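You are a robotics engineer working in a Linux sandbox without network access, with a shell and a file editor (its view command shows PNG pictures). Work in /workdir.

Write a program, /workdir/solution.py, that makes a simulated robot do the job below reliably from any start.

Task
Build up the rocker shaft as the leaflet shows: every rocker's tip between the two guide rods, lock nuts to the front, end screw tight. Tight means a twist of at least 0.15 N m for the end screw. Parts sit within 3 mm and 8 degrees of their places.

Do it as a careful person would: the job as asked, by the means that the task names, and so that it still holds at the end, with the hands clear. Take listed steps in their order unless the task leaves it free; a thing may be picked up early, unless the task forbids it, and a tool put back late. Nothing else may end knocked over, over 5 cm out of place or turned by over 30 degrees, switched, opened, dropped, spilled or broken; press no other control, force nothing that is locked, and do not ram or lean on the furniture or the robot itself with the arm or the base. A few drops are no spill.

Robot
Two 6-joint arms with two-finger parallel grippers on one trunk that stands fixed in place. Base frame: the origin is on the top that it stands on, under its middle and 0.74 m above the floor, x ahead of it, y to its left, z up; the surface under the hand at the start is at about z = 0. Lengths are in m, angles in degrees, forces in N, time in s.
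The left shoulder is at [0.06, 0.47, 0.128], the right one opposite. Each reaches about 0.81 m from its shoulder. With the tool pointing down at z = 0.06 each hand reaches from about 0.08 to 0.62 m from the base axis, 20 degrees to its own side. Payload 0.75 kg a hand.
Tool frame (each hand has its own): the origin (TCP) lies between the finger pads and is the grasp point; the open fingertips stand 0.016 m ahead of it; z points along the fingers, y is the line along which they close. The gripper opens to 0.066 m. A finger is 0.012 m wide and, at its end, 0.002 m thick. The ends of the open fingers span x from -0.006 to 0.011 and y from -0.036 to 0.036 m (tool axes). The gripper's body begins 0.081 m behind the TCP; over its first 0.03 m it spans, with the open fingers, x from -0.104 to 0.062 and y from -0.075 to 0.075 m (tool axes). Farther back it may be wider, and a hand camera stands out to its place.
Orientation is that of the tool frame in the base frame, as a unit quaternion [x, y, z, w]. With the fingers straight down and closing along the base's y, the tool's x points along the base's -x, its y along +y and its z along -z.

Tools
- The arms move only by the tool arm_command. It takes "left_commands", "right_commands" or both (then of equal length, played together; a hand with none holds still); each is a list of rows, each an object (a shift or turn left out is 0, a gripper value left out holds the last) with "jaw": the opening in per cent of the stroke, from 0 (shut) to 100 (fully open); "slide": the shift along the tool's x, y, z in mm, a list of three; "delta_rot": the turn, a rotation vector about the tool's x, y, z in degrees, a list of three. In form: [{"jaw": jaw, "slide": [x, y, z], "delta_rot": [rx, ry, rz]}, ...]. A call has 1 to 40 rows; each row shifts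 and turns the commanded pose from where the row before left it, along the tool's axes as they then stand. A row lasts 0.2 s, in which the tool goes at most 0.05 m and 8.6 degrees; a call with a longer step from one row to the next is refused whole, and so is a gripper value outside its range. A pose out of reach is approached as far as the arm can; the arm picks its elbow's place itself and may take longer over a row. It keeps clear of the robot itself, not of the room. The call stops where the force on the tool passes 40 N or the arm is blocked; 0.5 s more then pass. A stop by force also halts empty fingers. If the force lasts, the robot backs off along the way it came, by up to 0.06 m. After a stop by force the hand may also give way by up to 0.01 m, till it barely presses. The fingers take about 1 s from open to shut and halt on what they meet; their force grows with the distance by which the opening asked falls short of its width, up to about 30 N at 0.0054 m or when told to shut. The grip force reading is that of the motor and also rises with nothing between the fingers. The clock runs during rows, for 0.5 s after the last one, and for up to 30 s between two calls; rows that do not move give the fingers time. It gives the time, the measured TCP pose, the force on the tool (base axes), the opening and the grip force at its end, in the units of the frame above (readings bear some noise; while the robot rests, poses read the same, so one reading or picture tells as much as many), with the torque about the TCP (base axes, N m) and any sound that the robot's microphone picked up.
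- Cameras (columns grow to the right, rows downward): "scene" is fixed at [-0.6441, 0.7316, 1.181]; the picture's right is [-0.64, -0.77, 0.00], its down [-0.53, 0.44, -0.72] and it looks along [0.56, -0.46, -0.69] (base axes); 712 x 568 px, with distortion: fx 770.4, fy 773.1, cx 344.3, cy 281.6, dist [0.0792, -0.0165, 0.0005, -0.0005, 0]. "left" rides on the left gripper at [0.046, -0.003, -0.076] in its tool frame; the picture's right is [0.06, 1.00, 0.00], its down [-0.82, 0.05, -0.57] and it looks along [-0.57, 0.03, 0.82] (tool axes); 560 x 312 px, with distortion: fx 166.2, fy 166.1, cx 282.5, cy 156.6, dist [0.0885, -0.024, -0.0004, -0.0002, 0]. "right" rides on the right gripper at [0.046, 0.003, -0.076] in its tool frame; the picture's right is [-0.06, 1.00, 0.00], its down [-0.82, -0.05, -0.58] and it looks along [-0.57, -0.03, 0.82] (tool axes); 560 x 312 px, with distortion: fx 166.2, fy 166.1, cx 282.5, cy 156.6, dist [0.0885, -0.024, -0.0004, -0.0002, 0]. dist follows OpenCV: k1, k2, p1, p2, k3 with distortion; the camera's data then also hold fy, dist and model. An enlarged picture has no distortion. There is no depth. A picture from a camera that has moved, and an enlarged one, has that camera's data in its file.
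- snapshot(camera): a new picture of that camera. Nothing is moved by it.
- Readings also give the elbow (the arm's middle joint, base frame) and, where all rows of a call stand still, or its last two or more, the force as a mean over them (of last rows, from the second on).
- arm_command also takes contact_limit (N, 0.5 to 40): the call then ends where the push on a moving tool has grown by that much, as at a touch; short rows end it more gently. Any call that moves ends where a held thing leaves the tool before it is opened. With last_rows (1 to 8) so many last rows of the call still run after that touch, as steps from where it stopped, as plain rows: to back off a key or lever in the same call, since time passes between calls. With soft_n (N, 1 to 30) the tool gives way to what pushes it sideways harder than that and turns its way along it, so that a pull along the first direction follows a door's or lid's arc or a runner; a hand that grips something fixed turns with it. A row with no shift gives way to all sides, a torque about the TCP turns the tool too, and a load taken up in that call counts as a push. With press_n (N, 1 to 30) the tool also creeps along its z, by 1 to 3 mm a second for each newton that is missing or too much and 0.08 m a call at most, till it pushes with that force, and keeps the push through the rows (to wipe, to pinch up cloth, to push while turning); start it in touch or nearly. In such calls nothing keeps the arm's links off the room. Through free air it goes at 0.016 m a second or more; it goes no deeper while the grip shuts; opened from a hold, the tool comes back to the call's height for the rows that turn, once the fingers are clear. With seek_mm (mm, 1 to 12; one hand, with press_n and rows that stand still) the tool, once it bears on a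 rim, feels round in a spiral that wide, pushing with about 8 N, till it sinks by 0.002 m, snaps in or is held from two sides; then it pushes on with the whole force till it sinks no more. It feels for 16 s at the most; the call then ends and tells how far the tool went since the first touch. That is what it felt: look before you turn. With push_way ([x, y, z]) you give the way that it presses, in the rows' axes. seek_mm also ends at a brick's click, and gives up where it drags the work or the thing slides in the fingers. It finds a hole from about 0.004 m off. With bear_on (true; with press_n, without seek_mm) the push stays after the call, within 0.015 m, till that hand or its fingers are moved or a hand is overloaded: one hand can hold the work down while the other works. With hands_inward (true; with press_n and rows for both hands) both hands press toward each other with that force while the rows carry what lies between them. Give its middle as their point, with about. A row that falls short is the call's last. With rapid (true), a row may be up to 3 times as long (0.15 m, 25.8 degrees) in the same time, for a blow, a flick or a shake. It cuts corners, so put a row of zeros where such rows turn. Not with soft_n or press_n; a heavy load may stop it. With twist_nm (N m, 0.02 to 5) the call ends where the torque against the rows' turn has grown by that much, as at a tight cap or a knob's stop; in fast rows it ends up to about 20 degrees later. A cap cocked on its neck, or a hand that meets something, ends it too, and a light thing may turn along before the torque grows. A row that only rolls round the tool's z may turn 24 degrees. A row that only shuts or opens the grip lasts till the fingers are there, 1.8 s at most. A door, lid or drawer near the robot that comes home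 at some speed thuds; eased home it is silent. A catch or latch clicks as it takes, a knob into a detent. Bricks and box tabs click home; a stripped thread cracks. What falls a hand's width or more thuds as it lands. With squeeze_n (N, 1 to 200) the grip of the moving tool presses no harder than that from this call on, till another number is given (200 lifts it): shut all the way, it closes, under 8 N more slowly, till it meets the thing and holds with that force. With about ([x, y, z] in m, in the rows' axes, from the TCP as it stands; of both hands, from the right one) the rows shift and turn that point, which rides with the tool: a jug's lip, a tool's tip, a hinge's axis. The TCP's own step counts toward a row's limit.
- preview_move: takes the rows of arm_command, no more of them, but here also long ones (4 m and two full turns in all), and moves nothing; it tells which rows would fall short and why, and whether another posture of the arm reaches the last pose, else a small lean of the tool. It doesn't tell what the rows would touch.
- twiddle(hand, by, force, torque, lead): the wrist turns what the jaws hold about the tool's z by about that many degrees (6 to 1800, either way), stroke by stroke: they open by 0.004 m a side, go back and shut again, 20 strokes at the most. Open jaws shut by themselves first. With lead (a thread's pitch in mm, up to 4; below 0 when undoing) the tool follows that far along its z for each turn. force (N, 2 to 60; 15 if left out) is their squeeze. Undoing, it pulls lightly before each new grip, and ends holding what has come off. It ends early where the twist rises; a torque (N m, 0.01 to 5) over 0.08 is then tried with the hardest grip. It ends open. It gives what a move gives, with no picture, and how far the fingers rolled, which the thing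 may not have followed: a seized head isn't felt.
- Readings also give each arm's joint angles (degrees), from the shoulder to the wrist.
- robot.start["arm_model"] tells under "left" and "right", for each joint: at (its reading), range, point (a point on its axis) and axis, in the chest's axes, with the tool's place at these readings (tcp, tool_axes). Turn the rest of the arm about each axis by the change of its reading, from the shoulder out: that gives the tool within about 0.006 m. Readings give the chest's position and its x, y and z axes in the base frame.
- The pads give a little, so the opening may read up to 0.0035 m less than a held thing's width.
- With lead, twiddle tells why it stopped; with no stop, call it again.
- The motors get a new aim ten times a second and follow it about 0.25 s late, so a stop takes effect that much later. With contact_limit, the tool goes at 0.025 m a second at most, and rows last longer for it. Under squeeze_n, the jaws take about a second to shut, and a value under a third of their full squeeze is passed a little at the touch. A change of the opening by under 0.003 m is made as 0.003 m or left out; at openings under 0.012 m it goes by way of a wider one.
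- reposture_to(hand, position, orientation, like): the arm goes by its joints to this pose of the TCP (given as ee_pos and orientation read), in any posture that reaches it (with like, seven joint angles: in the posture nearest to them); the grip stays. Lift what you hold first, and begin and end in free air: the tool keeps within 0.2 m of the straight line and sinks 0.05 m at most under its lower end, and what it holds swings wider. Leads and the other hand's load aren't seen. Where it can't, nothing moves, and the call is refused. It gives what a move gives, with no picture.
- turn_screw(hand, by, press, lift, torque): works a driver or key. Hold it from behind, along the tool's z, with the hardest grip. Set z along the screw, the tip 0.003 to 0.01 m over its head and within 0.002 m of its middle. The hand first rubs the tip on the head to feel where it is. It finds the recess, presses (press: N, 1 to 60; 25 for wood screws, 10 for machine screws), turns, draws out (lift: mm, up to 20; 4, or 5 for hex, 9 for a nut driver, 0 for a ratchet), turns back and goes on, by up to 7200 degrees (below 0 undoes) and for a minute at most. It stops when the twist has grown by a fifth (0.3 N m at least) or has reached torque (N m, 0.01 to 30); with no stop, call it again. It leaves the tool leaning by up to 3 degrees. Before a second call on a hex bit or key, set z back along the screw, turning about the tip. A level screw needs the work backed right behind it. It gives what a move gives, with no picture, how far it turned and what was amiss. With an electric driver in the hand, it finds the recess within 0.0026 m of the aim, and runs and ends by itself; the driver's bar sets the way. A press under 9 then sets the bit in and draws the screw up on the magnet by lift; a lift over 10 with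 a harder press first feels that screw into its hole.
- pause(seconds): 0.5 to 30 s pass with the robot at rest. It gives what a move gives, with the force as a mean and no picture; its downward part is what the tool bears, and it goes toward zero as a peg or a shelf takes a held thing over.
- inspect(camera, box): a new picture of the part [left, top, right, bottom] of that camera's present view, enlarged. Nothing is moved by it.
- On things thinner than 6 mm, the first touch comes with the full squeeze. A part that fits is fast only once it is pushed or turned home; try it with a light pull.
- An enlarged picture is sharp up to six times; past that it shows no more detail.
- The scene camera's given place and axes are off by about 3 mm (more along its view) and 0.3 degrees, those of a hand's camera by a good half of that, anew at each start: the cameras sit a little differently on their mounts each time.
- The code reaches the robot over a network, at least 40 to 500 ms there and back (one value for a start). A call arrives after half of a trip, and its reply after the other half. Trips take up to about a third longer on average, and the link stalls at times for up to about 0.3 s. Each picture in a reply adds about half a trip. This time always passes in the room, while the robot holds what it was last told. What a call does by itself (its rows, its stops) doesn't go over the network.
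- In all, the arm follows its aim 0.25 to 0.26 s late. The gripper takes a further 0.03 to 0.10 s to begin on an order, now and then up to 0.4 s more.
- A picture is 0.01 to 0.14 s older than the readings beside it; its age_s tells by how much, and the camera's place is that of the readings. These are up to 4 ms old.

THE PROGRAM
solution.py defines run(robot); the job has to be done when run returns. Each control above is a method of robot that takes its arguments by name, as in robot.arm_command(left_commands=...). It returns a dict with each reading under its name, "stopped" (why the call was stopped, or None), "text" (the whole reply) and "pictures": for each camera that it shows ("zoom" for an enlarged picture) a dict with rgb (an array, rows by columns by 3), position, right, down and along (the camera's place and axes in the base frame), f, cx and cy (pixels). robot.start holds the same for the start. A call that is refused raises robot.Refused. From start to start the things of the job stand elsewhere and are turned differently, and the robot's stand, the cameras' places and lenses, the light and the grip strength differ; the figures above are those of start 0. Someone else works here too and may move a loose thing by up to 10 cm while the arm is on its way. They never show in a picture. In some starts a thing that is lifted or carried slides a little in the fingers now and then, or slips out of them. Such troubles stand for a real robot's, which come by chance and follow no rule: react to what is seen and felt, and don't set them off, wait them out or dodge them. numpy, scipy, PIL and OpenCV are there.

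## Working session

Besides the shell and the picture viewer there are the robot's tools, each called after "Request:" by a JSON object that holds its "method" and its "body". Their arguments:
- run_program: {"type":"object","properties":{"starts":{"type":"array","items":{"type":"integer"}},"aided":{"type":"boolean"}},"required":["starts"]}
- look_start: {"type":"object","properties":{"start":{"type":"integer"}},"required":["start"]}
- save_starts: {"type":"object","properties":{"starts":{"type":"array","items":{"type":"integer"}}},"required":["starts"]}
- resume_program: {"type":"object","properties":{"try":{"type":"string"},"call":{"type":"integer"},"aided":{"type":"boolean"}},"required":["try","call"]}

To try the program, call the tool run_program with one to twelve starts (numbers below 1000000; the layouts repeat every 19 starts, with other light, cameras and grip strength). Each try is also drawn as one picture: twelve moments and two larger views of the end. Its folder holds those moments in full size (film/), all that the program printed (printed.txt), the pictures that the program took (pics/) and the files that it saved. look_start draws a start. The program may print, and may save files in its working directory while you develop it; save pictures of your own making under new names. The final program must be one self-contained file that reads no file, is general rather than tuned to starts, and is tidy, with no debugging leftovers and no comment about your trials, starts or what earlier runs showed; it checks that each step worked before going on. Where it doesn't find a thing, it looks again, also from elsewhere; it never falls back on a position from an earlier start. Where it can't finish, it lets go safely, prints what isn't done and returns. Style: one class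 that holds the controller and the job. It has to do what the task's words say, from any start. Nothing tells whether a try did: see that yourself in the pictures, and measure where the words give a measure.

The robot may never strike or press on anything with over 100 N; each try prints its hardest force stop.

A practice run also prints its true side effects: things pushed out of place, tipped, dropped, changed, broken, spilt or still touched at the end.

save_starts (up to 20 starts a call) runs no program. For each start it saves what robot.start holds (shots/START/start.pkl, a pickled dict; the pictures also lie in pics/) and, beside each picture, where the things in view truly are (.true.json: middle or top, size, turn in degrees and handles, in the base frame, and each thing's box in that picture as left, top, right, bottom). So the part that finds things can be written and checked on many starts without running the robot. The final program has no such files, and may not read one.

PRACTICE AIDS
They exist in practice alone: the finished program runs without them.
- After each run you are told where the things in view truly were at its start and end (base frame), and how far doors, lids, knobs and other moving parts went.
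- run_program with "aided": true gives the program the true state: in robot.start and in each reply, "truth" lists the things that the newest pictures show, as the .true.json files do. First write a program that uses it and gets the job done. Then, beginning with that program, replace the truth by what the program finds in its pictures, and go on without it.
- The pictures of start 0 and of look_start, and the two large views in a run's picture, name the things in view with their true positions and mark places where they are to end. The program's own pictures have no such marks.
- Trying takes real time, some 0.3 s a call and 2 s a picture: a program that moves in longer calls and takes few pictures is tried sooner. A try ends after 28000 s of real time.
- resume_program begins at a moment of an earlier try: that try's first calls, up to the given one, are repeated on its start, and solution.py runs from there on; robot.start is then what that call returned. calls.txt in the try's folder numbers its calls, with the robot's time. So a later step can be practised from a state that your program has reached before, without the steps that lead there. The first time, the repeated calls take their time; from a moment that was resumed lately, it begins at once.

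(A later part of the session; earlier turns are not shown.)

```bash
cd /workdir; cat dev/src/b_est.py
```

```text
class ShaftBuilder:
    """The controller and the job."""

    class Failed(Exception):
        """A step that could not be done."""

    def __init__(self, robot):
        self.robot = robot
        self.reply = robot.start
        self.covariance = np.zeros((0, 0))
        self.bodies = [self.new_body('trunk', (0, 0, 0))]
        self.jig = None
        self.stack = []
        self.lost_at = None
        self.fallen = set()
        self.key_home = None
        self.lifts = {}
        self.witness = 'left'
        self.arms = {hand: self.new_arm(hand) for hand in SIDE}

    # What is known: the arms' calibration and the bodies' poses.

    def new_state(self, sigmas):
        first = len(self.covariance)
        self.covariance = block_diag(self.covariance, np.diag(np.square(sigmas)))
        return np.arange(first, len(self.covariance))

    def new_arm(self, hand):
        p, R = self.read_pose(hand)
        position, axes = self.read_camera(self.robot.start['pictures'][hand])
        q = inverse(hand, p, R)
        return Record(hand=hand, cal=np.zeros(len(ARM_SIGMA)), state=self.new_state(ARM_SIGMA),
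                      mount=(R.T @ (position - p), R.T @ axes), lens=self.robot.start['pictures'][hand],
                      command=None, aimed=None, last_seen=q, lag=np.zeros(6), play=np.zeros(6), jaw=STROKE)

    def read_pose(self, hand):
        return (np.array(self.reply[hand + '_ee_pos']) * 1000,
                Rotation.from_quat(self.reply[hand + '_orientation']).as_matrix())

    @staticmethod
    def read_camera(picture):
        axes = np.array([picture['right'], picture['down'], picture['along']]).T
        return np.array(picture['position']) * 1000, Rotation.from_matrix(axes).as_matrix()

    def joints(self, hand):
        """The joint readings, in the finer form that the reading of the pose gives."""
        if hand not in self.reply:
            q = inverse(hand, *self.read_pose(hand))
            read = np.delete(self.reply[hand + '_joint angles'], 2)
            self.reply[hand] = q if q is not None and np.abs(q - read).max() < 1 else read
        return self.reply[hand]

    def opening(self, hand):
        return self.reply[hand + '_gripper_width'] * 1000

    def tool(self, hand, q=None, cal=None):
        """Where the tool truly is at these joint readings."""
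        q = self.joints(hand) if q is None else q
        cal = self.arms[hand].cal if cal is None else cal
        p, R, _ = forward(hand, q + cal[OFFSET] + cal[WOBBLE])
        return p + cal[BASE], R

    def camera(self, hand, q=None, cal=None):
        cal = self.arms[hand].cal if cal is None else cal
        p, R = self.tool(hand, q, cal)
        position, axes = self.arms[hand].mount
        return p + R @ (position + cal[MOUNT_SHIFT]), R @ from_rotvec(cal[MOUNT_TURN]) @ axes

    def reach(self, hand, p, R, spare=0.):
        """Joint readings that truly put the tool there, or None if the arm can't."""
        cal = self.arms[hand].cal
        q = inverse(hand, p - cal[BASE], R)
        if q is None:
            return None
        q = wrap(q - cal[OFFSET] - cal[WOBBLE])
        return q if (q > JOINT_MIN + spare).all() and (q < JOINT_MAX - spare).all() else None

    def pose(self, body):
        """A body's pose is kept in the base frame, or in the frame of the tool that holds it."""
        if body.hand is None:
            return body.p, body.R
        p, R = self.tool(body.hand)
        return p + R @ body.p, R @ body.R

    @staticmethod
    def new_body(kind, p, yaw=0., lies=None):
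        """A body that stands, or lies in one of the LYING ways. One that is upside down counts as standing, but toppled."""
        return Record(kind=kind, form=SHAPES[kind], p=np.array(p, float), R=turn(2, yaw) @ lies.R if lies else turn(2, yaw),
                      lies=lies, toppled=bool(lies), hand=None, state=None, mounted=False, spurned=[])

    def limbs(self, hand):
        """A hand as bodies that stand in the way: two fingers, then the palm."""
        fingers = [Record(form=SHAPES['finger'], p=np.array([0, sign * self.opening(hand) / 2, 0]),
                          R=np.diag([1., sign, 1.]), hand=hand) for sign in (1, -1)]
        return fingers + [Record(form=SHAPES['palm'], p=np.zeros(3), R=np.eye(3), hand=hand)]

    def doubt(self, body, sigmas, axes=np.eye(3)):
        """Forgets how well a body was known; sigmas are shifts and turns about the given axes."""
        if body.state is None:
            body.state = self.new_state(np.zeros(6))
        self.covariance[body.state] = self.covariance[:, body.state] = 0
        frame = block_diag(axes, axes)
        self.covariance[np.ix_(body.state, body.state)] = frame @ np.diag(np.square(sigmas)) @ frame.T

    def keep(self, body, shift=20.):
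        """Takes a body that stands on the table into the model."""
        self.doubt(body, [shift, shift] + ON_TABLE[2:])
        self.bodies.append(body)

    def correct(self, change):
        for arm in self.arms.values():
            arm.cal += change[arm.state]
        for body in self.bodies:
            if body.state is not None:
                body.p = body.p + change[body.state[:3]]
                body.R = from_rotvec(change[body.state[3:]]) @ body.R

    def remember(self):
        return (self.covariance.copy(), [(arm, arm.cal.copy()) for arm in self.arms.values()],
                [(body, body.p, body.R) for body in self.bodies])

    def go_back_to(self, memory):
        covariance, arms, bodies = memory
        self.covariance, self.bodies = covariance.copy(), [body for body, _, _ in bodies]
        for arm, cal in arms:
            arm.cal = cal.copy()
        for body, p, R in bodies:
            body.p, body.R = p, R

    def forget(self, body):
        self.bodies = [other for other in self.bodies if other is not body]

    def loose(self, *kinds):
        """The parts that lie on the table, all or of the given kinds."""
        return [body for body in self.bodies
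                if body.kind in (kinds or ORDER) and body.hand is None and not body.mounted]

    def the(self, kind):
        return next((body for body in self.bodies if body.kind == kind), None)

    def held(self, hand):
        return next((body for body in self.bodies if body.hand == hand), None)

    def knows(self, body):
        return any(body is other for other in self.bodies)

    def age_wobble(self, arm, q):
        """The part of the error that belongs to one posture fades as the arm leaves it."""
        travel = np.linalg.norm(q - arm.last_seen)
        if travel > 0.3:
            kept, state = 0.95 * np.exp(-travel / 25), arm.state[WOBBLE]
            arm.cal[WOBBLE] *= kept
            self.covariance[state] *= kept
            self.covariance[:, state] *= kept
            self.covariance[state, state] += (1 - kept ** 2) * WOBBLE_SIGMA ** 2
            arm.last_seen = q

    def twists(self, frame, hand):
        """How the tool's or the camera's frame moves with each number of the arm's calibration."""
        arm = self.arms[hand]
        p, R = frame(hand)
        result = np.zeros((6, len(self.covariance)))
        for k, step in zip(arm.state, np.eye(len(arm.cal)) * 1e-3):
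            moved, turned = frame(hand, cal=arm.cal + step)
            spin = (turned @ R.T)[[2, 0, 1], [1, 2, 0]] / 1e-3
            result[:, k] = np.r_[(moved - p) / 1e-3 - np.cross(spin, p), spin]
        return result

    def body_twists(self, body):
        """How a body moves with each number of the model."""
        motion, axes = np.zeros((6, len(self.covariance))), np.eye(3)
        if body.hand:
            motion, axes = self.twists(self.tool, body.hand), self.tool(body.hand)[1]
        if body.state is not None:
            p, spins = self.pose(body)[0], np.radians(axes)
            motion[:, body.state] += np.block([[axes, np.cross(p, spins.T).T], [np.zeros((3, 3)), spins]])
        return motion

    def allow_slip(self, body):
        """A held body may have shifted a little, and swung about the fingertips."""
        slip = np.eye(6)
        slip[:3, 3:] = np.radians(np.cross(np.eye(3), body.p - FINGERTIP).T)
        self.covariance[np.ix_(body.state, body.state)] += slip * np.square(SLIP) @ slip.T

    def touches(self, body, point, seat, height):
        """Corrects the model by a touch: this point of a held body is as high as the seat's top."""
        motion = self.body_twists(body) - self.body_twists(seat)
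        rate = motion[2] + np.cross(motion[3:].T, point)[:, 2]
        spread = self.covariance @ rate
        gain = spread / (rate @ spread + 0.2 ** 2)
        self.correct(gain * (height - point[2]))
        self.covariance -= np.outer(gain, spread)

    # Seeing.

    def photograph(self, hand, box):
        picture = self.robot.inspect(camera=hand, box=[int(round(v)) for v in box])['pictures']['zoom']
        return self.new_view(hand, picture)

    def look_at(self, hand, point, radius):
        """An enlarged picture of what lies within the radius of a point."""
        lens = self.arms[hand].lens
        eye, axes = self.camera(hand)
        local = (point - eye) @ axes
        local[2] = max(local[2], 0.3 * np.linalg.norm(local))
        matrix = np.array([[lens['f'], 0, lens['cx']], [0, lens.get('fy', lens['f']), lens['cy']], [0, 0, 1]])
        middle = cv2.projectPoints(local[None], np.zeros(3), np.zeros(3), matrix, np.array(lens['dist']))[0].ravel()
        size = np.array(lens['rgb'].shape[1::-1])
        half = size * np.clip(lens['f'] * radius * np.linalg.norm(local) / local[2] ** 2 / size[1], 1 / 12, 1 / 2)
        middle = np.clip(middle, half, size - half)
        return self.photograph(hand, np.r_[middle - half, middle + half])

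    def new_view(self, hand, picture):
        for arm in self.arms.values():
            self.age_wobble(arm, self.joints(arm.hand))
        rgb = picture['rgb'].astype(np.float32)
        image = np.sqrt(rgb + 8) * 11 / np.sqrt(np.clip(np.median(rgb), 70, 200) + 8)
        return Record(hand=hand, limbs=self.limbs(hand)[:2] + self.limbs(OTHER[hand]), rgb=rgb, image=image, fields={},
                      smooth=cv2.GaussianBlur(image, (0, 0), 0.9), focal=picture['f'],
                      centre=np.array([picture['cx'], picture['cy']]), size=np.array(rgb.shape[1::-1]))

    def project(self, view, points):
        eye, axes = self.camera(view.hand)
        local = (points - eye) @ axes
        return view.centre + view.focal * local[..., :2] / np.maximum(local[..., 2:], 1)

    def on_level(self, view, pixels, z):
        """The points at height z that these pixels show."""
        eye, axes = self.camera(view.hand)
        flat = (np.array(pixels, float) - view.centre) / view.focal
        rays = np.concatenate([flat, np.ones_like(flat[..., :1])], -1) @ axes.T
        return eye + rays * (z - eye[2]) / np.minimum(rays[..., 2:], -0.2)

    def behind(self, view, points, body, margin):
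        p, R = self.pose(body)
        local = (np.vstack([self.camera(view.hand)[0], points]) - p) @ R
        return np.any([blocks_view(solid, local[0], local[1:], margin) for solid in body.form.solids], 0)

    def behind_hands(self, view, points, margin=1.5):
        return np.any([self.behind(view, points, limb, margin) for limb in view.limbs], 0)

    def visible(self, view, points, owner=None):
        pixels = self.project(view, points)
        seen = ((pixels > 3) & (pixels < view.size - 4)).all(1)
        if not seen.any():
            return seen
        seen &= ~self.behind_hands(view, points)
        for body in self.bodies:
            if body is not owner and not (owner and body.kind == owner.kind == 'jig'):
                seen &= ~self.behind(view, points, body, 0.2)
        return seen & ~self.behind(view, points, owner, -0.45) if owner else seen

    def edges(self, view, body, fine=False, spacing=5., heights=(-np.inf, np.inf)):
        """The edges that a body should show in a picture, about spacing pixels apart."""
        p, R = self.pose(body)
        eye, axes = self.camera(view.hand)
        pixel = max((p + R[:, 2] * min(body.form.height, heights[1]) - eye) @ axes[:, 2], 20) / view.focal
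        points, tangents, loops = shape_edges(body.form, (eye - p) @ R, spacing / view.focal, fine and pixel < 0.24)
        wanted = (points[:, 2] > heights[0]) & (points[:, 2] < heights[1])
        seen = wanted & self.visible(view, p + points @ R.T, body)
        if body.hand and 0 < seen.sum() < 24 and spacing > 3:
            return self.edges(view, body, fine, spacing / 2, heights)
        local, points, tangents = points[seen], p + points[seen] @ R.T, tangents[seen] @ R.T
        pixels = self.project(view, points)
        normals = (self.project(view, points + 0.01 * tangents) - pixels)[:, ::-1] * [-1, 1]
        normals /= np.linalg.norm(normals, axis=1, keepdims=True) + 1e-12
        return Record(local=local, points=points, pixels=pixels, normals=normals, loops=loops[seen],
                      share=seen.sum() / max(wanted.sum(), 1), pixel=pixel)

    def match(self, view, edges, radius, angles=(0,), scales=(1,)):
        """Slides edges over the picture, up to radius pixels; gives the best score and place."""
        if len(edges.pixels) < 8:
            return 0., edges.pixels
        blur = int(np.clip(round(0.55 / edges.pixel), 1, 4))
        if blur not in view.fields:
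            view.fields[blur] = edge_field(view.image, blur)
        steps = np.arange(-(radius // blur), radius // blur + 1) * blur * 1.
        shifts = np.stack(np.meshgrid(steps, steps), -1).reshape(-1, 1, 2)
        shifts = shifts[np.linalg.norm(shifts[:, 0], axis=1) <= radius + 0.5]
        middle, best = edges.pixels.mean(0), (-1., None)
        for angle, scale in product(angles, scales):
            spin = turn(2, angle)[:2, :2].T
            pixels = middle + (edges.pixels - middle) @ spin * scale
            scores = np.concatenate([edge_strength(view.fields[blur], pixels + some, edges.normals @ spin).mean(1)
                                     for some in np.array_split(shifts, len(shifts) // 8000 + 1)])
            if scores.max() > best[0]:
                best = scores.max(), pixels + shifts[scores.argmax(), 0]
        return best

    def fit(self, view, bodies, matched=(), reach=4.):
        """Corrects the whole model from the edges of these bodies (iterated Kalman update).

        matched: (body, edges, pixels) that match gave; the fit sets out from those.
        Gives the change of the arm's calibration, in standard deviations.
        """
        size = len(self.covariance)
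        change = np.zeros(size)
        for stage in [None] * (3 if matched else 0) + [reach, reach, reach * 0.6, 2., 1.5, 1.5]:
            camera_twists = self.twists(self.camera, view.hand)
            information, pull = np.zeros((size, size)), np.zeros(size)
            for body, edges, offsets, weights in self.observe(view, bodies, matched, stage):
                normal, gradient = self.edge_equations(view, edges, offsets, weights)
                motion = self.body_twists(body) - camera_twists
                information += motion.T @ normal @ motion
                pull += motion.T @ (gradient + normal @ motion @ change)
            gain = self.covariance @ np.linalg.inv(np.eye(size) + information @ self.covariance)
            self.correct(gain @ pull - change)
            change = gain @ pull
        state = self.arms[view.hand].state[:WOBBLE.start]
        surprise = np.sqrt(change[state] @ np.linalg.solve(self.covariance[np.ix_(state, state)], change[state]))
        self.covariance = (gain + gain.T) / 2
        return surprise

    def observe(self, view, bodies, matched, reach):
        if reach is None:
            for body, edges, pixels in matched:
                p, R = self.pose(body)
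                edges.points = p + edges.local @ R.T
                offsets = ((pixels - self.project(view, edges.points)) * edges.normals).sum(1)
                yield body, edges, offsets, np.ones(len(offsets))
            return
        for body in bodies:
            edges = self.edges(view, body, fine=reach <= 2)
            if len(edges.points) >= 8:
                offsets, weights = measure_edges(view.smooth, edges.pixels, edges.normals, max(reach, 1.5))
                yield body, edges, offsets, weights / (1 + (offsets / (0.5 * reach)) ** 2)

    def edge_equations(self, view, edges, offsets, weights):
        """Normal equations for a body's twist, allowing for a small bias in each loop of edges."""
        eye, axes = self.camera(view.hand)
        local = (edges.points - eye) @ axes
        depthwise = -(edges.normals * local[:, :2]).sum(1) / local[:, 2]
        rate = view.focal / local[:, 2:] * np.c_[edges.normals, depthwise] @ axes.T
        loops = edges.loops[:, None] == np.unique(edges.loops)
        biases = np.c_[loops, loops * edges.normals[:, :1], loops * edges.normals[:, 1:]]
        sigmas = np.repeat([0.4 + 0.12 / edges.pixel, 0.25 + 0.03 / edges.pixel], [loops.shape[1], 2 * loops.shape[1]])
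        design = np.c_[rate, np.cross(edges.points, rate), biases]
        normal, gradient = design.T * weights @ design, design.T @ (weights * offsets)
        share = normal[:6, 6:] @ np.linalg.inv(normal[6:, 6:] + np.diag(sigmas ** -2.))
        return normal[:6, :6] - share @ normal[6:, :6], gradient[:6] - share @ gradient[6:]

    def agreement(self, view, body):
        """The share of a body's edges that are found where the model has them."""
        edges = self.edges(view, body)
        if len(edges.points) < 8:
            return 0.
        slack = 1 + 0.35 / edges.pixel
        offsets, weights = measure_edges(view.smooth, edges.pixels, edges.normals, 2 * slack)
        return np.mean((np.abs(offsets) < slack) & (weights > 0.2))
```

```bash
cd /workdir; cat dev/src/c_find.py
```

```text
    # Finding things.

    def track(self, view, bodies=None):
        """Finds known bodies again and corrects the model; gives those found and those gone."""
        camera_twists = self.twists(self.camera, view.hand)
        matched, gone = [], []
        for body in self.loose(*ORDER, 'block') + [self.jig] if bodies is None else bodies:
            edges = self.edges(view, body)
            if edges.share < (0.6 if bodies is None and not body.mounted else 0.02) or len(edges.points) < 15:
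                continue
            if body.hand:
                self.allow_slip(body)
            motion = self.body_twists(body) - camera_twists
            shift = motion[:3] + np.cross(motion[3:].T, edges.points.mean(0)).T
            sigma = np.sqrt(np.linalg.eigvalsh(shift @ self.covariance @ shift.T)[-1])
            angles = (0,) if body.kind in ROUND + ('jig', 'key') else (0, -4, 4, -8, 8)
            score, pixels = self.match(view, edges, min(1.5 + 3 * sigma, 20) / edges.pixel, angles)
            if not body.mounted and score < 0.8:
                shifted = self.match(view, edges, min(8 + 3 * sigma, 20) / edges.pixel, angles)
                if shifted[0] > max(score + 0.1, PLAIN_MATCH):
                    score, pixels = shifted
                    self.doubt(body, IN_HAND if body.hand else ON_TABLE)
            if score < PLAIN_MATCH:
                gone.append(body)
            else:
                matched.append((body, edges, pixels))
        found = [body for body, _, _ in matched]
        memory = self.remember()
        if found and self.fit(view, found, matched) > BELIEVABLE:
            leap = self.remember(), sum(self.agreement(view, body) for body in found)
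            self.go_back_to(memory)                         # the match may have jumped along a straight edge
            self.fit(view, found)
            if leap[1] > sum(self.agreement(view, body) + 0.1 for body in found):
                self.go_back_to(leap[0])
        return found, gone

    def table_in(self, view, step):
        """A grid of points at about the height of the parts' tops, over as much of the table as a picture shows."""
        corners = self.on_level(view, view.size * [[0, 0], [1, 0], [0, 1], [1, 1]], 14)[:, :2]
        low = np.maximum(corners.min(0), TABLE[0])
        high = np.maximum(np.minimum(corners.max(0), TABLE[1]), low + 20)
        return np.dstack(np.meshgrid(np.arange(low[0], high[0], step), np.arange(low[1], high[1], step), 14.))

    def round_spots(self, view):
        """Pixels with a rim or a ring of a part's size round them, on the table."""
        grid = self.table_in(view, 1)
        pixels = self.project(view, grid)
        field = edge_field(sample(view.smooth, pixels), 1)
        cells = (grid - grid[0, 0])[..., :2]
        score = np.max([np.mean([edge_strength(field, cells + radius * normal, normal)
                                 for normal in circle(1, corners=16)], 0) for radius in (9.7, 13.5)], 0)
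        score *= ((pixels > 8) & (pixels < view.size - 8)).all(2)
        peaks = (score == cv2.dilate(score, np.ones((21, 21)))) & (score > 0.5)
        eye = self.camera(view.hand)[0]
        peaks &= np.linalg.norm((grid - eye)[..., :2], axis=2) < 1.3 * eye[2]
        return pixels[peaks][np.argsort(-score[peaks])[:20]]

    def kinds_by_colour(self, view, pixel):
        """What the part round this pixel can be, by the colour of its top."""
        def ring(radius):
            return sample(view.rgb, self.project(view, level(circle(radius), 0) + self.on_level(view, pixel, 14)))

        table = np.median(np.r_[ring(32), ring(42)], 0)
        tint = tint_of(np.median(ring(11.8), 0), table)
        if tint == 'yellow':
            return ['intake'] if np.mean(colour_of(ring(24), table)[2] > 0.3) > 0.06 else ['collar']
        return [kind for kind in dict.fromkeys(ORDER) if TINTS[kind] == tint]

    def best_pose(self, view, kind, pixel, radius=6., z=0., lies=None):
        """The best match for a thing that has its origin at height z and its top within the radius of the pixel's place."""
        best, alike = Record(score=0.), kind in ROUND and not lies
        for yaw in (0,) if alike else range(0, 360, 12):
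            body = self.new_body(kind, z * UP, yaw, lies)
            top = body.R[:, 2] * (body.form.height - 8 * bool(lies))
            body.p = self.on_level(view, pixel, z + top[2]) - top
            spacing = max(4, 3 * view.focal / np.linalg.norm(body.p - self.camera(view.hand)[0]))
            edges = self.edges(view, body, spacing=spacing)
            if edges.share > 0.65:
                score, pixels = self.match(view, edges, radius / edges.pixel, (0,) if alike else (-4, 0, 4))
                if score > best.score:
                    best = Record(score=score, body=body, edges=edges, pixels=pixels)
        return best

    def adopt(self, view, option):
        self.keep(option.body)
        self.fit(view, [option.body], [(option.body, option.edges, option.pixels)])

    def examine(self, hand, kind, spot):
        """Takes a thing that fell into the model if a closer look tells how it lies there.

        It may lie on the table, the jig's plate or the block, or have dropped back into its hole.
        """
        view = self.look_at(hand, spot, 25 + SHAPES[kind].solids[0].size + SHAPES[kind].height / 2)
        blocks, pixel = self.loose('block'), self.project(view, spot)
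        floor = max(z for z in (0, 10, 35.5)
                    if not z or self.distance(self.on_level(view, [pixel], z + 8) - 9 * UP, [self.jig] + blocks)[0] < 0)
        best = Record(score=0.)
        if kind in ORDER:
            best = self.best_pose(view, kind, pixel, 14, floor)
        elif blocks:
            hole = blocks[0].p + blocks[0].R @ IN_BLOCK[kind]
            best = self.best_pose(view, kind, self.project(view, hole + SHAPES[kind].height * UP), 4, hole[2])
        for lies in LYING[kind] if best.score or kind not in ORDER else ():
            option = self.best_pose(view, kind, pixel, 14, floor + lies.height, lies) if best.score < 0.8 else best
            if option.score > best.score + 0.08:
                best = option
        if best.score < FALLEN_MATCH:
            return False
        self.adopt(view, best)
        if kind in (*ROCKERS, 'cap') and not best.body.lies:
            best.body.toppled = self.upside_down(view, best.body)
        if best.body.toppled is None:
            self.forget(best.body)
        return self.knows(best.body)

    def upside_down(self, view, part):
        """Goes by the side of a rocker's dark nut, or by the recess under the cap; None if that is hidden."""
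        if part.kind == 'cap':
            marks = level(circle(9.3), part.form.height)
        else:
            marks = np.array(list(product((-27.5, -24.5, -21.5), (-12.5, -11.5, 11.5, 12.5), [13.5])))
        if not self.visible(view, part.p + marks @ part.R.T, part).all():
            return None
        pixels = self.project(view, part.p + marks @ part.R.T)
        if part.kind == 'cap':
            spokes = pixels - pixels.mean(0)
            lengths = np.linalg.norm(spokes, axis=1, keepdims=True)
            return bool(np.median(measure_edges(view.smooth, pixels, spokes / lengths, lengths.mean() / 8)[1]) > 0.4)
        contrast = np.log(sample(view.rgb, pixels).mean(1) + 4) @ np.sign(marks[:, 1]) / 6
        return bool(contrast < 0) if abs(contrast) > 0.5 else None

    def detect(self, view):
        """Takes the parts that are new in this picture into the model.

        A part that was first seen half hidden may have been mistaken, so a full view overrules that.
        """
        for pixel in self.round_spots(view):
            spot, kinds = self.on_level(view, pixel, 14), self.kinds_by_colour(view, pixel)
            known = next((part for part in self.loose() if np.linalg.norm((part.p - spot)[:2]) < 12), None)
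            if known and known.kind in kinds and self.agreement(view, known) > 0.85:
                continue
            everything, best = self.bodies, Record(score=0.)
            self.forget(known)
            if self.visible(view, spot[None] + 8 * UP)[0] and self.distance(spot[None], self.bodies)[0] > 7:
                best = max([best] + [self.best_pose(view, kind, pixel) for kind in kinds], key=lambda option: option.score)
            if best.score < SURE_MATCH or known and not self.overrules(view, best, known):
                self.bodies = everything
            elif best.body.kind not in self.fallen:
                self.adopt(view, best)
            elif not self.examine(view.hand, best.body.kind, spot):
                self.bodies = everything

    def overrules(self, view, option, known):
        if option.edges.share < 0.92:
            return False
        if option.body.kind != known.kind and not {option.body.kind, known.kind} == {'pedestal', 'cap'}:
            return True
        edges = self.edges(view, known)
        return option.score > self.match(view, edges, 3 / edges.pixel, (-2, 0, 2))[0] + 0.08

    def patches(self, view, kind):
        """The middles of patches in the colour of this kind that no known body accounts for, the largest first."""
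        grid = self.table_in(view, 2)
        pixels = self.project(view, grid)
        free = ((pixels > 0) & (pixels < view.size - 1)).all(2)
        rgb = sample(view.rgb, pixels)
        free &= tint_of(rgb, np.median(view.rgb, (0, 1))) == TINTS[kind]
        for body in view.limbs + [body for body in self.bodies if body.kind != 'block']:
            if free.any():
                free[free] = ~self.behind(view, grid[free], body, 3)
        solid = cv2.morphologyEx(free.astype(np.uint8), cv2.MORPH_OPEN, np.ones((3, 3)))
        count, labels = cv2.connectedComponents(solid)
        found = sorted((grid[labels == label] for label in range(1, count)), key=len, reverse=True)
        return [points.mean(0) for points in found if 25 < len(points) < 600][:3]

    def update(self, view):
        """Brings the model up to date with a picture of the table."""
        for body in self.track(view)[1]:
            if not body.mounted:
                self.lose(body)
        if not self.the('block'):
            self.detect_block(view)
        self.detect(view)
        for kind in self.missing():
            for spot in self.patches(view, kind) if kind in self.fallen else ():
                if self.examine(view.hand, kind, spot):
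                    break

    def lose(self, body):
        """Drops a body that is not where it was from the model, with whatever stood in it."""
        self.lost_at = self.pose(body)[0] * [1, 1, 0]
        for gone in [body] + (self.loose('screw', 'key') if body.kind == 'block' else []):
            self.forget(gone)

    def wood_in(self, view):
        """The middle of a wooden top in the picture, or None."""
        light, red, yellow = colour_of(view.rgb, np.median(view.rgb, (0, 1)))
        wood = (light > -0.1) & (red > 0.12) & (red < 0.55) & (yellow > 0.22) & (yellow < 0.7)
        width = int(45 * view.focal / (self.camera(view.hand)[0][2] - 36))
        broad = cv2.blur(wood.astype(np.float32), (width, width), borderType=cv2.BORDER_CONSTANT) > 0.72
        return self.on_level(view, np.argwhere(broad).mean(0)[::-1], 36) if broad.any() else None

    def detect_block(self, view):
        """Takes the block into the model, and with it the screw and the key unless they are in use."""
        middle = self.wood_in(view)
        if middle is None or (middle[:2] < TABLE[0]).any() or (middle[:2] > TABLE[1]).any():
            return
        view = self.look_at(view.hand, middle, 120)
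        best = Record(score=0.)
        for yaw in range(0, 180, 6):
            block = self.new_body('block', middle * [1, 1, 0] - turn(2, yaw) @ IN_BLOCK['screw'] * [0.5, 0.5, 0], yaw)
            edges = self.edges(view, block, spacing=8)
            score, pixels = self.match(view, edges, 35 / edges.pixel, (-2, 0, 2))
            if edges.share > 0.6 and score > best.score:
                best = Record(score=score, body=block, edges=edges, pixels=pixels)
        if best.score < PLAIN_MATCH:
            return
        block = best.body
        self.adopt(view, best)
        green = np.argwhere(colour_of(view.rgb, np.median(view.rgb, (0, 1)))[1] < -0.3)[:, ::-1]
        in_use = self.the('key') or 'key' in self.fallen
        if not in_use and len(green) < 50:
            self.forget(block)
            return
        if in_use:
            turned_round = block.R[:, 1] @ self.key_home[:, 1] < 0
        else:
            turned_round = (self.on_level(view, np.median(green, 0), 85) - block.p) @ block.R[:, 1] < -35
        if turned_round:
            block.p, block.R = block.p + block.R @ IN_BLOCK['screw'] * [1, 1, 0], block.R @ turn(2, 180)
            self.doubt(block, ON_TABLE)
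        self.key_home = block.R
        for kind, place in IN_BLOCK.items():
            if not self.the(kind) and kind not in self.fallen:
                self.keep(self.new_body(kind, block.p + block.R @ place, yaw_of(block.R)), 6)

    def find_shaft_top(self, view):
        """A stand-in for the jig with its shaft's top where the picture has it, or None."""
        eye, _ = self.camera(view.hand)
        pixel = (eye[2] - SHAFT_TOP) / view.focal
        normals = np.r_[circle(1), circle(1, corners=16)]
        rings = Record(pixels=view.size / 2 + np.r_[circle(9), circle(4, corners=16)] / pixel, normals=normals, pixel=pixel)
        score, pixels = self.match(view, rings, view.size[0] / 2, scales=np.geomspace(0.8, 1.3, 9))
        scale = pixels.std(0).mean() / rings.pixels.std(0).mean()
        top = eye + (self.on_level(view, pixels.mean(0), SHAFT_TOP) - eye) / scale
        return self.new_body('jig', top - SHAFT_TOP * UP) if score > SURE_MATCH else None

    def fit_jig(self, view, stand_in):
        """Matches the jig's head and its foot apart, since the camera's tilt is not known yet."""
        def match(jig, heights, radius):
            edges = self.edges(view, stand_in, heights=heights)
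            return jig, edges, self.match(view, edges, radius / edges.pixel, range(-6, 7, 3), (0.96, 1, 1.04))[1]

        yaws = [yaw_of(self.jig.R)] if self.jig else [a + b for a in (0, 15, -15, 30, -30, 45) for b in (0, 180, 90, 270)]
        for yaw in yaws:
            memory, stand_in.R = self.remember(), turn(2, yaw)
            jig = self.jig or self.new_body('jig', stand_in.p * [1, 1, 0], yaw)
            if jig is not self.jig:
                self.keep(jig, 30)
            self.fit(view, [jig], [match(jig, (215, 300), 2), match(jig, (-1, 15), 50)], reach=6)
            if self.agreement(view, jig) > 0.75:
                self.jig, jig.mounted = jig, True
                return True
            self.go_back_to(memory)
        return False

    def find_jig(self, hand):
        """Looks straight down on the shaft, which also gives the arm its first calibration."""
        spots = [(x, y, 0) for y in (15, -60, 90) for x in (220, 160, 285)]
        for spot in ([self.jig.p] * 2 if self.jig else []) + spots:
            for radius in (240, 135):
                q = self.pose_above(hand, np.array(spot, float) + 420 * UP)
                if q is None:
                    break
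                self.travel(hand, q)
                view = self.look_at(hand, np.array(spot, float), radius)
                stand_in = self.find_shaft_top(view)
                if stand_in is None:
                    break
                spot = stand_in.p
            else:
                if self.fit_jig(view, stand_in):
                    return
        raise self.Failed('the jig was not found')

    def pose_above(self, hand, eye):
        """Joint readings with the camera at the eye, looking down between the fingers."""
        for swing, lean in sorted(product(range(0, 50, 5), (33, 28, 38)), key=lambda way: way[0] + abs(way[1] - 33)):
            R = leaning(-SIDE[hand] * (90 + swing), lean)
            q = self.reach(hand, eye - R @ self.arms[hand].mount[0], R, 1)
            if q is not None:
                return q
        return None

    def find_leaflet(self):
        """Finds the leaflet's stand, which the arms have to keep clear of, in the scene camera's picture."""
        picture = self.robot.start['pictures']['scene']
        eye, axes = self.read_camera(picture)
        rgb = picture['rgb'].astype(np.float32)
        rim, side = along_segments(np.stack([LEAFLET, np.roll(LEAFLET, -1, 0)], 1), np.ones(4), 0.1)
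        onward = rim + (np.roll(LEAFLET, -1, 0) - LEAFLET)[side] / 100

        def pixels(points):
            local = (points - eye) @ axes
            flat = local[..., :2] / np.maximum(local[..., 2:], 1)
            flat *= 1 + picture['dist'][0] * np.sum(flat ** 2, -1, keepdims=True)
            return flat * picture['f'] + [picture['cx'], picture['cy']]

        def best_of(spots, yaw, field, gap):
            """An edge all round counts if it has paper inside, and more with the table before its foot."""
            R = turn(2, yaw)
            at, ahead, inside, before = (pixels(spots[:, None] + points @ R.T) for points in (
                rim, onward, rim + (LEAFLET.mean(0) - rim) * gap / 160, rim[side == 0] - [0, gap, 0]))
            normals = (ahead - at)[..., ::-1] * [-1, 1]
            edge = edge_strength(field, at, normals / np.linalg.norm(normals, axis=2, keepdims=True)) * sample(paper, inside)
            scores = edge.mean(1) + 0.5 * (edge[:, side == 0] * sample(table, before)).mean(1)
            scores *= (eye - spots) @ R @ np.cross(LEAFLET[1] - LEAFLET[0], LEAFLET[2] - LEAFLET[1]) > 0
            return Record(score=scores.max(), p=spots[scores.argmax()], yaw=yaw)

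        places = np.array(list(product(range(-400, 700, 20), range(-600, 601, 20), [0.])))
        background = np.median(sample(rgb, pixels(places[np.abs(places - [200, 0, 0]).max(1) < 250])), 0)
        light, red, yellow = colour_of(cv2.GaussianBlur(rgb, (0, 0), 1), background)
        paper, table = (np.pad(mask[1:-1, 1:-1], 1).astype(np.float32)
                        for mask in ((red + yellow > 0.12) & (light > -0.5), red + yellow < 0.12))
        coarse, fine = (edge_field(np.sqrt(rgb + 8), blur) for blur in (4, 1))
        guesses = sorted((best_of(places, yaw, coarse, 20) for yaw in range(0, 360, 6)), key=lambda guess: -guess.score)
        around = np.array(list(product(range(-36, 37, 3), range(-36, 37, 3), [0.])))
        best = max((best_of(guess.p + around, guess.yaw + more, fine, 8) for guess in guesses[:12] for more in range(-3, 4)),
                   key=lambda guess: guess.score)
        if best.score > 0.5:
            self.bodies.append(self.new_body('leaflet', best.p, best.yaw))

    def missing(self):
        """The kinds of things that the job still needs and the model doesn't have."""
        wanted, known = ORDER + ['block', 'screw', 'key'], [body.kind for body in self.bodies]
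        return [kind for kind in dict.fromkeys(wanted) if known.count(kind) < wanted.count(kind)]

    def look_over(self, hand, q):
        if q is not None:
            self.travel(hand, q, None if self.held(hand) else STROKE)
            for box in TILES:
                self.update(self.photograph(hand, box))

    def survey(self, x):
        """Both hands look the table over from high up, each from its own side."""
        for hand in SIDE:
            self.take_turn(hand)
            for y in (80, 220, 360):
                self.look_over(hand, self.reach(hand, np.array([x, SIDE[hand] * y, 330.]), leaning(-SIDE[hand] * 90, 22)))

    def search(self, what, found):
        """Looks round where a thing was lost, and then everywhere, till found() gives something."""
        spot, self.lost_at = self.lost_at, None
        for aside in () if spot is None else (70, -50):
            hand = 'left' if spot[1] > 0 else 'right'
            if self.missing():
                self.take_turn(hand)
                self.look_over(hand, self.pose_above(hand, spot + [0, SIDE[hand] * aside, 400]))
        for x in (*SURVEY_LINES, None):
            result = found()
            if result:
                return result
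            if x:
                self.survey(x)
            if spot is not None:                            # it may have been knocked over
                self.fallen.update(kind for kind in self.missing() if kind in ORDER)
        raise self.Failed(f'{what} was not found')
```

```bash
cd /workdir; cat dev/src/d_move.py dev/src/g_job.py
```

```text
    # Keeping clear.

    def distance(self, points, bodies):
        """A lower bound on each point's distance from these bodies."""
        nearest = np.full(len(points), 100.)
        for body in bodies:
            p, R = self.pose(body)
            local = (points - p) @ R
            for solid in body.form.solids:
                boxed = np.linalg.norm(np.maximum(np.maximum(solid.low - local, local - solid.high), 0), axis=1)
                close = boxed < nearest
                if close.any():
                    planar = (local[close] @ solid.planes[:, :3].T + solid.planes[:, 3]).max(1)
                    nearest[close] = np.minimum(nearest[close], np.where(boxed[close] > 0, np.maximum(planar, boxed[close]), planar))
        return nearest

    def clearance(self, hand, q, opening, ignore=(), beside=False):
        """How much more room than they need the hand, its load and the forearm have at this posture.

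        beside: the other hand stays where it is now.
        """
        p, R = self.tool(hand, q)
        loads = [wire(solid, 12) @ body.R.T + body.p for body in self.bodies
                 if body.hand == hand and all(body is not other for other in ignore) for solid in body.form.solids]
        local = np.concatenate([hand_points(opening), *loads])
        needs = np.interp(local[:, 2], [-81, 0], [7, 2])
        wrist, (read_p, read_R, elbow) = p - R[:, 2] * WRIST_TO_TCP, forward(hand, q)
        links = np.r_[np.linspace(p - R[:, 2] * 130, wrist, 4), np.linspace(wrist, elbow, 10)]
        x, y, z = (read_p + local @ read_R.T - SHOULDER * [1, SIDE[hand], 0]).T
        guarded = np.maximum(np.hypot(x, y) - GUARD_RADIUS, z - GUARD_TOP)
        points, needs = np.r_[p + local @ R.T, links], np.r_[needs, np.full(len(links), 50.)]
        others = [body for body in self.bodies if body.hand != hand and all(body is not other for other in ignore)]
        room = self.distance(points, others + self.limbs(OTHER[hand]) * beside)
        return min((np.minimum(room, points[:, 2]) - needs).min(), guarded.min())

    def steps_between(self, hand, start, goal, shift, angle):
        middle = (start + goal) / 2
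        poses = [forward(hand, q) for q in (start, (start + middle) / 2, middle, (middle + goal) / 2, goal)]
        return int(np.ceil(4 * max(max(np.linalg.norm(b[0] - a[0]) / shift, np.linalg.norm(to_rotvec(b[1] @ a[1].T)) / angle, 0.01)
                                   for a, b in zip(poses, poses[1:]))))

    def route(self, hand, goal, opening):
        """Postures to pass through on a clear way to the goal."""
        start = self.joints(hand)
        ends = [(self.tool(hand, q)[0], self.clearance(hand, q, opening, beside=True) - 1) for q in (start, goal)]
        verdicts = {}

        def clear(a, b, margin):
            key = a.tobytes(), b.tobytes(), margin
            if key not in verdicts:
                postures = np.linspace(a, b, self.steps_between(hand, a, b, 18, 7) + 1)
                verdicts[key] = all(self.clearance(hand, q, opening, beside=True) > min(
                    margin, *(room + 0.15 * np.linalg.norm(self.tool(hand, q)[0] - p) for p, room in ends))
                    for q in postures[np.argsort(np.arange(len(postures)) % 4, kind='stable')])
            return verdicts[key]

        def raised(q):
            p, R = self.tool(hand, q)
            options = [self.reach(hand, p + rise * UP + shift, R) for rise in (40, 100, 180, 260)
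                       for shift in (0, -60 * R[:, 2], np.array([0, 50 * SIDE[hand], 0]))]
            return [q] + [option for option in options if option is not None]

        def length(way):
            return np.linalg.norm(np.diff(way, axis=0) * [8, 7, 6, 2, 3, 0.7], axis=1).sum()

        random = np.random.default_rng(0)
        high = np.clip((start + goal) / 2 * [1, 0, 0, 1, 0.5, 1] + [0, -10, 80, 0, 45, 0]
                       + random.normal(size=(12, 6)) * [12, 12, 15, 10, 15, 10], JOINT_MIN, JOINT_MAX)
        ways = [[start, a, *via, b, goal] for a, b in product(raised(start), raised(goal)) for via in [[]] + [[q] for q in high]]
        for margin, way in product((14, 7, 2, 0), sorted(ways, key=length)):
            if all(clear(a, b, margin) for a, b in zip(way, way[1:])):
                return [b for a, b in zip(way, way[1:]) if b is not a]
        raise self.Failed('no clear way for the arm')

    # Moving.

    def rows_for(self, hand, commands):
        """Rows count in steps of 0.1 mm and 0.01 degrees, so each makes up for the rounding before it."""
        (p, R), rows = self.arms[hand].aimed, []
        for q in commands:
            goal, axes, _ = forward(hand, q)
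            slide, spin = ((goal - p) @ R).round(1), to_rotvec(R.T @ axes).round(2)
            rows.append({'slide': slide.tolist(), 'delta_rot': spin.tolist()})
            p, R = p + R @ slide, R @ from_rotvec(spin)
        self.arms[hand].aimed = p, R
        return rows

    def lead(self, hand, q, direction):
        """How far its command is ahead of each joint that moves in that direction."""
        arm, load = self.arms[hand], gravity_load(hand, q)
        return SAG * load + arm.lag + direction * (PLAY + PLAY_BY_LOAD * np.abs(load) + arm.play)

    def anchor(self, hand):
        """Rows go on from the last command, so a command that isn't known is set anew."""
        q = self.joints(hand)
        self.arms[hand].command = q + self.lead(hand, q, 0)
        self.arms[hand].aimed = p, R = forward(hand, self.arms[hand].command)[:2]
        self.reply = self.robot.reposture_to(hand=hand, position=(p / 1000).tolist(), like=np.insert(q, 2, 0).tolist(),
                                             orientation=Rotation.from_matrix(R).as_quat().tolist())

    def send(self, hand, commands):
        """Plays joint commands, one a row; tells whether they ran to their end."""
        arm = self.arms[hand]
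        for first in range(0, len(commands), 40):
            batch = commands[first:first + 40]
            self.reply = self.robot.arm_command(**{hand + '_commands': self.rows_for(hand, batch)})
            arm.command = batch[-1]
            if self.reply['stopped'] or 'out of reach' in self.reply['text']:
                arm.command = None
                return False
        return True

    def glide(self, hand, way, speed=30., learn=True):
        """Moves through these postures at up to speed mm a row, allowing for friction and sag.

        A joint only follows once its command leads it by its dead band, so each leg begins by
        taking that up. Where the joints then come to rest corrects the model of both.
        """
        arm = self.arms[hand]
        if arm.command is None:
            self.anchor(hand)
        q, commands = self.joints(hand), [arm.command]
        for goal in way:
            direction = np.sign(goal - q) * (np.abs(goal - q) > 0.08)
            first, last = (np.where(direction, end + self.lead(hand, end, direction), commands[-1]) for end in (q, goal))
            count = self.steps_between(hand, q, goal, speed, 6)
            shares = np.arange(1, count + 1) / count
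            if count > 3:
                shares = np.r_[0.4 / count, shares[:-1], 1 - 0.4 / count, 1]
            commands += [np.minimum(first + (last - first) * share, JOINT_MAX + 0.5) for share in shares]
            q = goal
        done = self.send(hand, commands[1:] + commands[-1:])
        if done and learn:
            short = np.clip(q - self.joints(hand), -0.6, 0.6)
            arm.lag += 0.3 * np.abs(direction) * short
            arm.play += 0.15 * direction * short
        return done

    def travel(self, hand, goal, opening=None):
        if opening is not None and abs(opening - self.arms[hand].jaw) > 1:
            self.set_jaws(hand, opening)
        if goal is None:
            raise self.Failed('a place is out of reach')
        if not self.glide(hand, self.route(hand, goal, self.opening(hand))):
            raise self.Failed('the arm was stopped on its way')

    def pose_error(self, hand, aim, q=None):
        """From the tool's pose to the aim: the shift of the aim's point of the tool and the turn, weighted."""
        p, R = self.tool(hand, q)
        return np.r_[aim.p + aim.R @ aim.point - p - R @ aim.point, to_rotvec(aim.R @ R.T)] * aim.weights

    def misfit(self, hand, aim):
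        return np.linalg.norm(self.pose_error(hand, aim))

    def nudge(self, hand, aim, learn=True):
        """One short move toward an aim. Each joint that moves adds scatter, so only those that pay do."""
        q = self.joints(hand)
        error = self.pose_error(hand, aim, q)
        rates = np.array([error - self.pose_error(hand, aim, q + step) for step in 0.5 * np.eye(6)]).T / 0.5
        options = []
        for chosen in (list(c) for count in range(1, 7) for c in combinations(range(6), count)):
            step = np.zeros(6)
            step[chosen] = np.linalg.lstsq(rates[:, chosen], error, rcond=1e-3)[0]
            step = np.clip(q + step, JOINT_MIN - 0.2, JOINT_MAX + 0.2) - q
            scatter = np.sum((rates * STEP_SCATTER)[:, chosen] ** 2) + 0.01 * step @ step
            options.append((np.sum((error - rates @ step) ** 2) + 0.5 * scatter, step))
        if not self.glide(hand, [q + min(options, key=lambda option: option[0])[1]], 4, learn):
            raise self.Failed('the arm was stopped')

    def settle(self, hand, aim, tolerance, tries=6, learn=True):
        """Brings the tool to an aim close by."""
        for _ in range(tries):
            if self.misfit(hand, aim) < tolerance:
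                break
            self.nudge(hand, aim, learn)

    def slide(self, hand, aim, speed=10., learn=True):
        """Moves the tool to an aim along a straight line."""
        start = self.tool(hand)[0]
        count = int(np.linalg.norm(aim.p - start) / 45) + 1
        way = [self.reach(hand, start + (aim.p - start) * (k + 1) / count, aim.R, -0.8) for k in range(count)]
        if any(q is None for q in way):
            raise self.Failed('a place is out of reach')
        if not self.glide(hand, way, speed, learn):
            raise self.Failed('the arm was stopped')

    def shift(self, hand, by, speed=10.):
        p, R = self.tool(hand)
        self.slide(hand, aim_at(p + by, R), speed)

    def roll(self, hand, angle):
        """Turns the last joint alone, which leaves the tool's axis where it is."""
        arm = self.arms[hand]
        if arm.command is None:
            self.anchor(hand)
        goal = arm.command - [0, 0, 0, 0, 0, SIDE[hand] * angle]
        return self.send(hand, [*np.linspace(arm.command, goal, int(abs(angle) / 22) + 2)[1:], goal])

    def set_jaws(self, hand, opening, **options):
        self.arms[hand].jaw = opening = float(np.clip(opening, 0, STROKE))
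        self.reply = self.robot.arm_command(**{hand + '_commands': [{'jaw': 100 * opening / STROKE}]}, **options)

    def park(self, hand):
        self.travel(hand, self.reach(hand, np.array([220., SIDE[hand] * 360, 340]), leaning(-SIDE[hand] * 90, 22)))

    def take_turn(self, hand):
        """Gets the other arm out of this one's way."""
        other = OTHER[hand]
        p = self.tool(other)[0]
        if p[1] * SIDE[other] < 320 or p[2] < 300:
            self.park(other)


    # The job.

    def get_bearings(self):
        """Finds the furnishings and the jig, with each hand in turn, and then the parts."""
        self.find_leaflet()
        for hand in SIDE:
            self.take_turn(hand)
            self.find_jig(hand)
        with suppress(self.Failed):                         # a hidden part may show later on
            self.search('a part', lambda: not self.missing())

    def still_holds(self, hand):
        """Tightens a hand's grip; if the fingers meet nothing, notes that their load has fallen."""
        thing = self.held(hand)
        if thing:
            self.set_jaws(hand, 0, squeeze_n=200)
            if self.opening(hand) > 2:
                self.doubt(thing, IN_HAND)
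                return True
            self.fallen.add(thing.kind)
            if not self.dropped_in(thing):
                self.lose(thing)
        return False

    def recover(self):
        """After a mishap: finds out what the fingers still hold and lifts that off the shaft."""
        for hand in filter(self.still_holds, SIDE):
            p = self.pose(self.held(hand))[0]
            if np.linalg.norm((p - self.jig.p)[:2]) < 15 and p[2] < SHAFT_TOP + HOVER:
                with suppress(self.Failed):
                    self.shift(hand, (SHAFT_TOP + HOVER - p[2]) * UP, 5)
                self.still_holds(hand)

    def persist(self, step, *arguments):
        """Does a step of the job, setting out anew after a mishap."""
        for tries_left in range(ATTEMPTS)[::-1]:
            try:
                return step(*arguments)
            except (self.Failed, self.robot.Refused) as mishap:
                with suppress(self.Failed, self.robot.Refused):
                    self.recover()
                if not tries_left:
                    raise
                print('Trying again:', mishap)

    def clear_hands(self):
        """Sets down what a hand still holds and takes both hands away from the work."""
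        for hand in SIDE:
            thing = self.held(hand)
            if thing:
                self.put_key_back() if thing.kind == 'key' else self.put_down(thing)
            self.park(hand)

    def build(self):
        steps = [('finding the jig and the parts', self.get_bearings)]
        for number, kind in enumerate(ORDER, 1):
            steps += [(f'part {number} ({kind})', self.mount, number), (f'the check of part {number}', self.check_seat)]
        steps += [('the end screw', self.set_screw), ('running the screw down', self.run_screw_down),
                  ('setting the key', self.set_key), ('tightening', self.tighten),
                  ('putting the key back', self.put_key_back)]
        try:
            while steps:
                self.persist(*steps[0][1:])
                steps.pop(0)
            print('The rocker shaft is built up and its end screw is tight.')
        except (self.Failed, self.robot.Refused) as mishap:
            print(f'Stopped: {mishap}. Not done: {", ".join(name for name, *_ in steps)}.')
        try:
            self.persist(self.clear_hands)
        except (self.Failed, self.robot.Refused) as mishap:
            print(f'The hands are not clear: {mishap}.')


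def run(robot):
    ShaftBuilder(robot).build()
```

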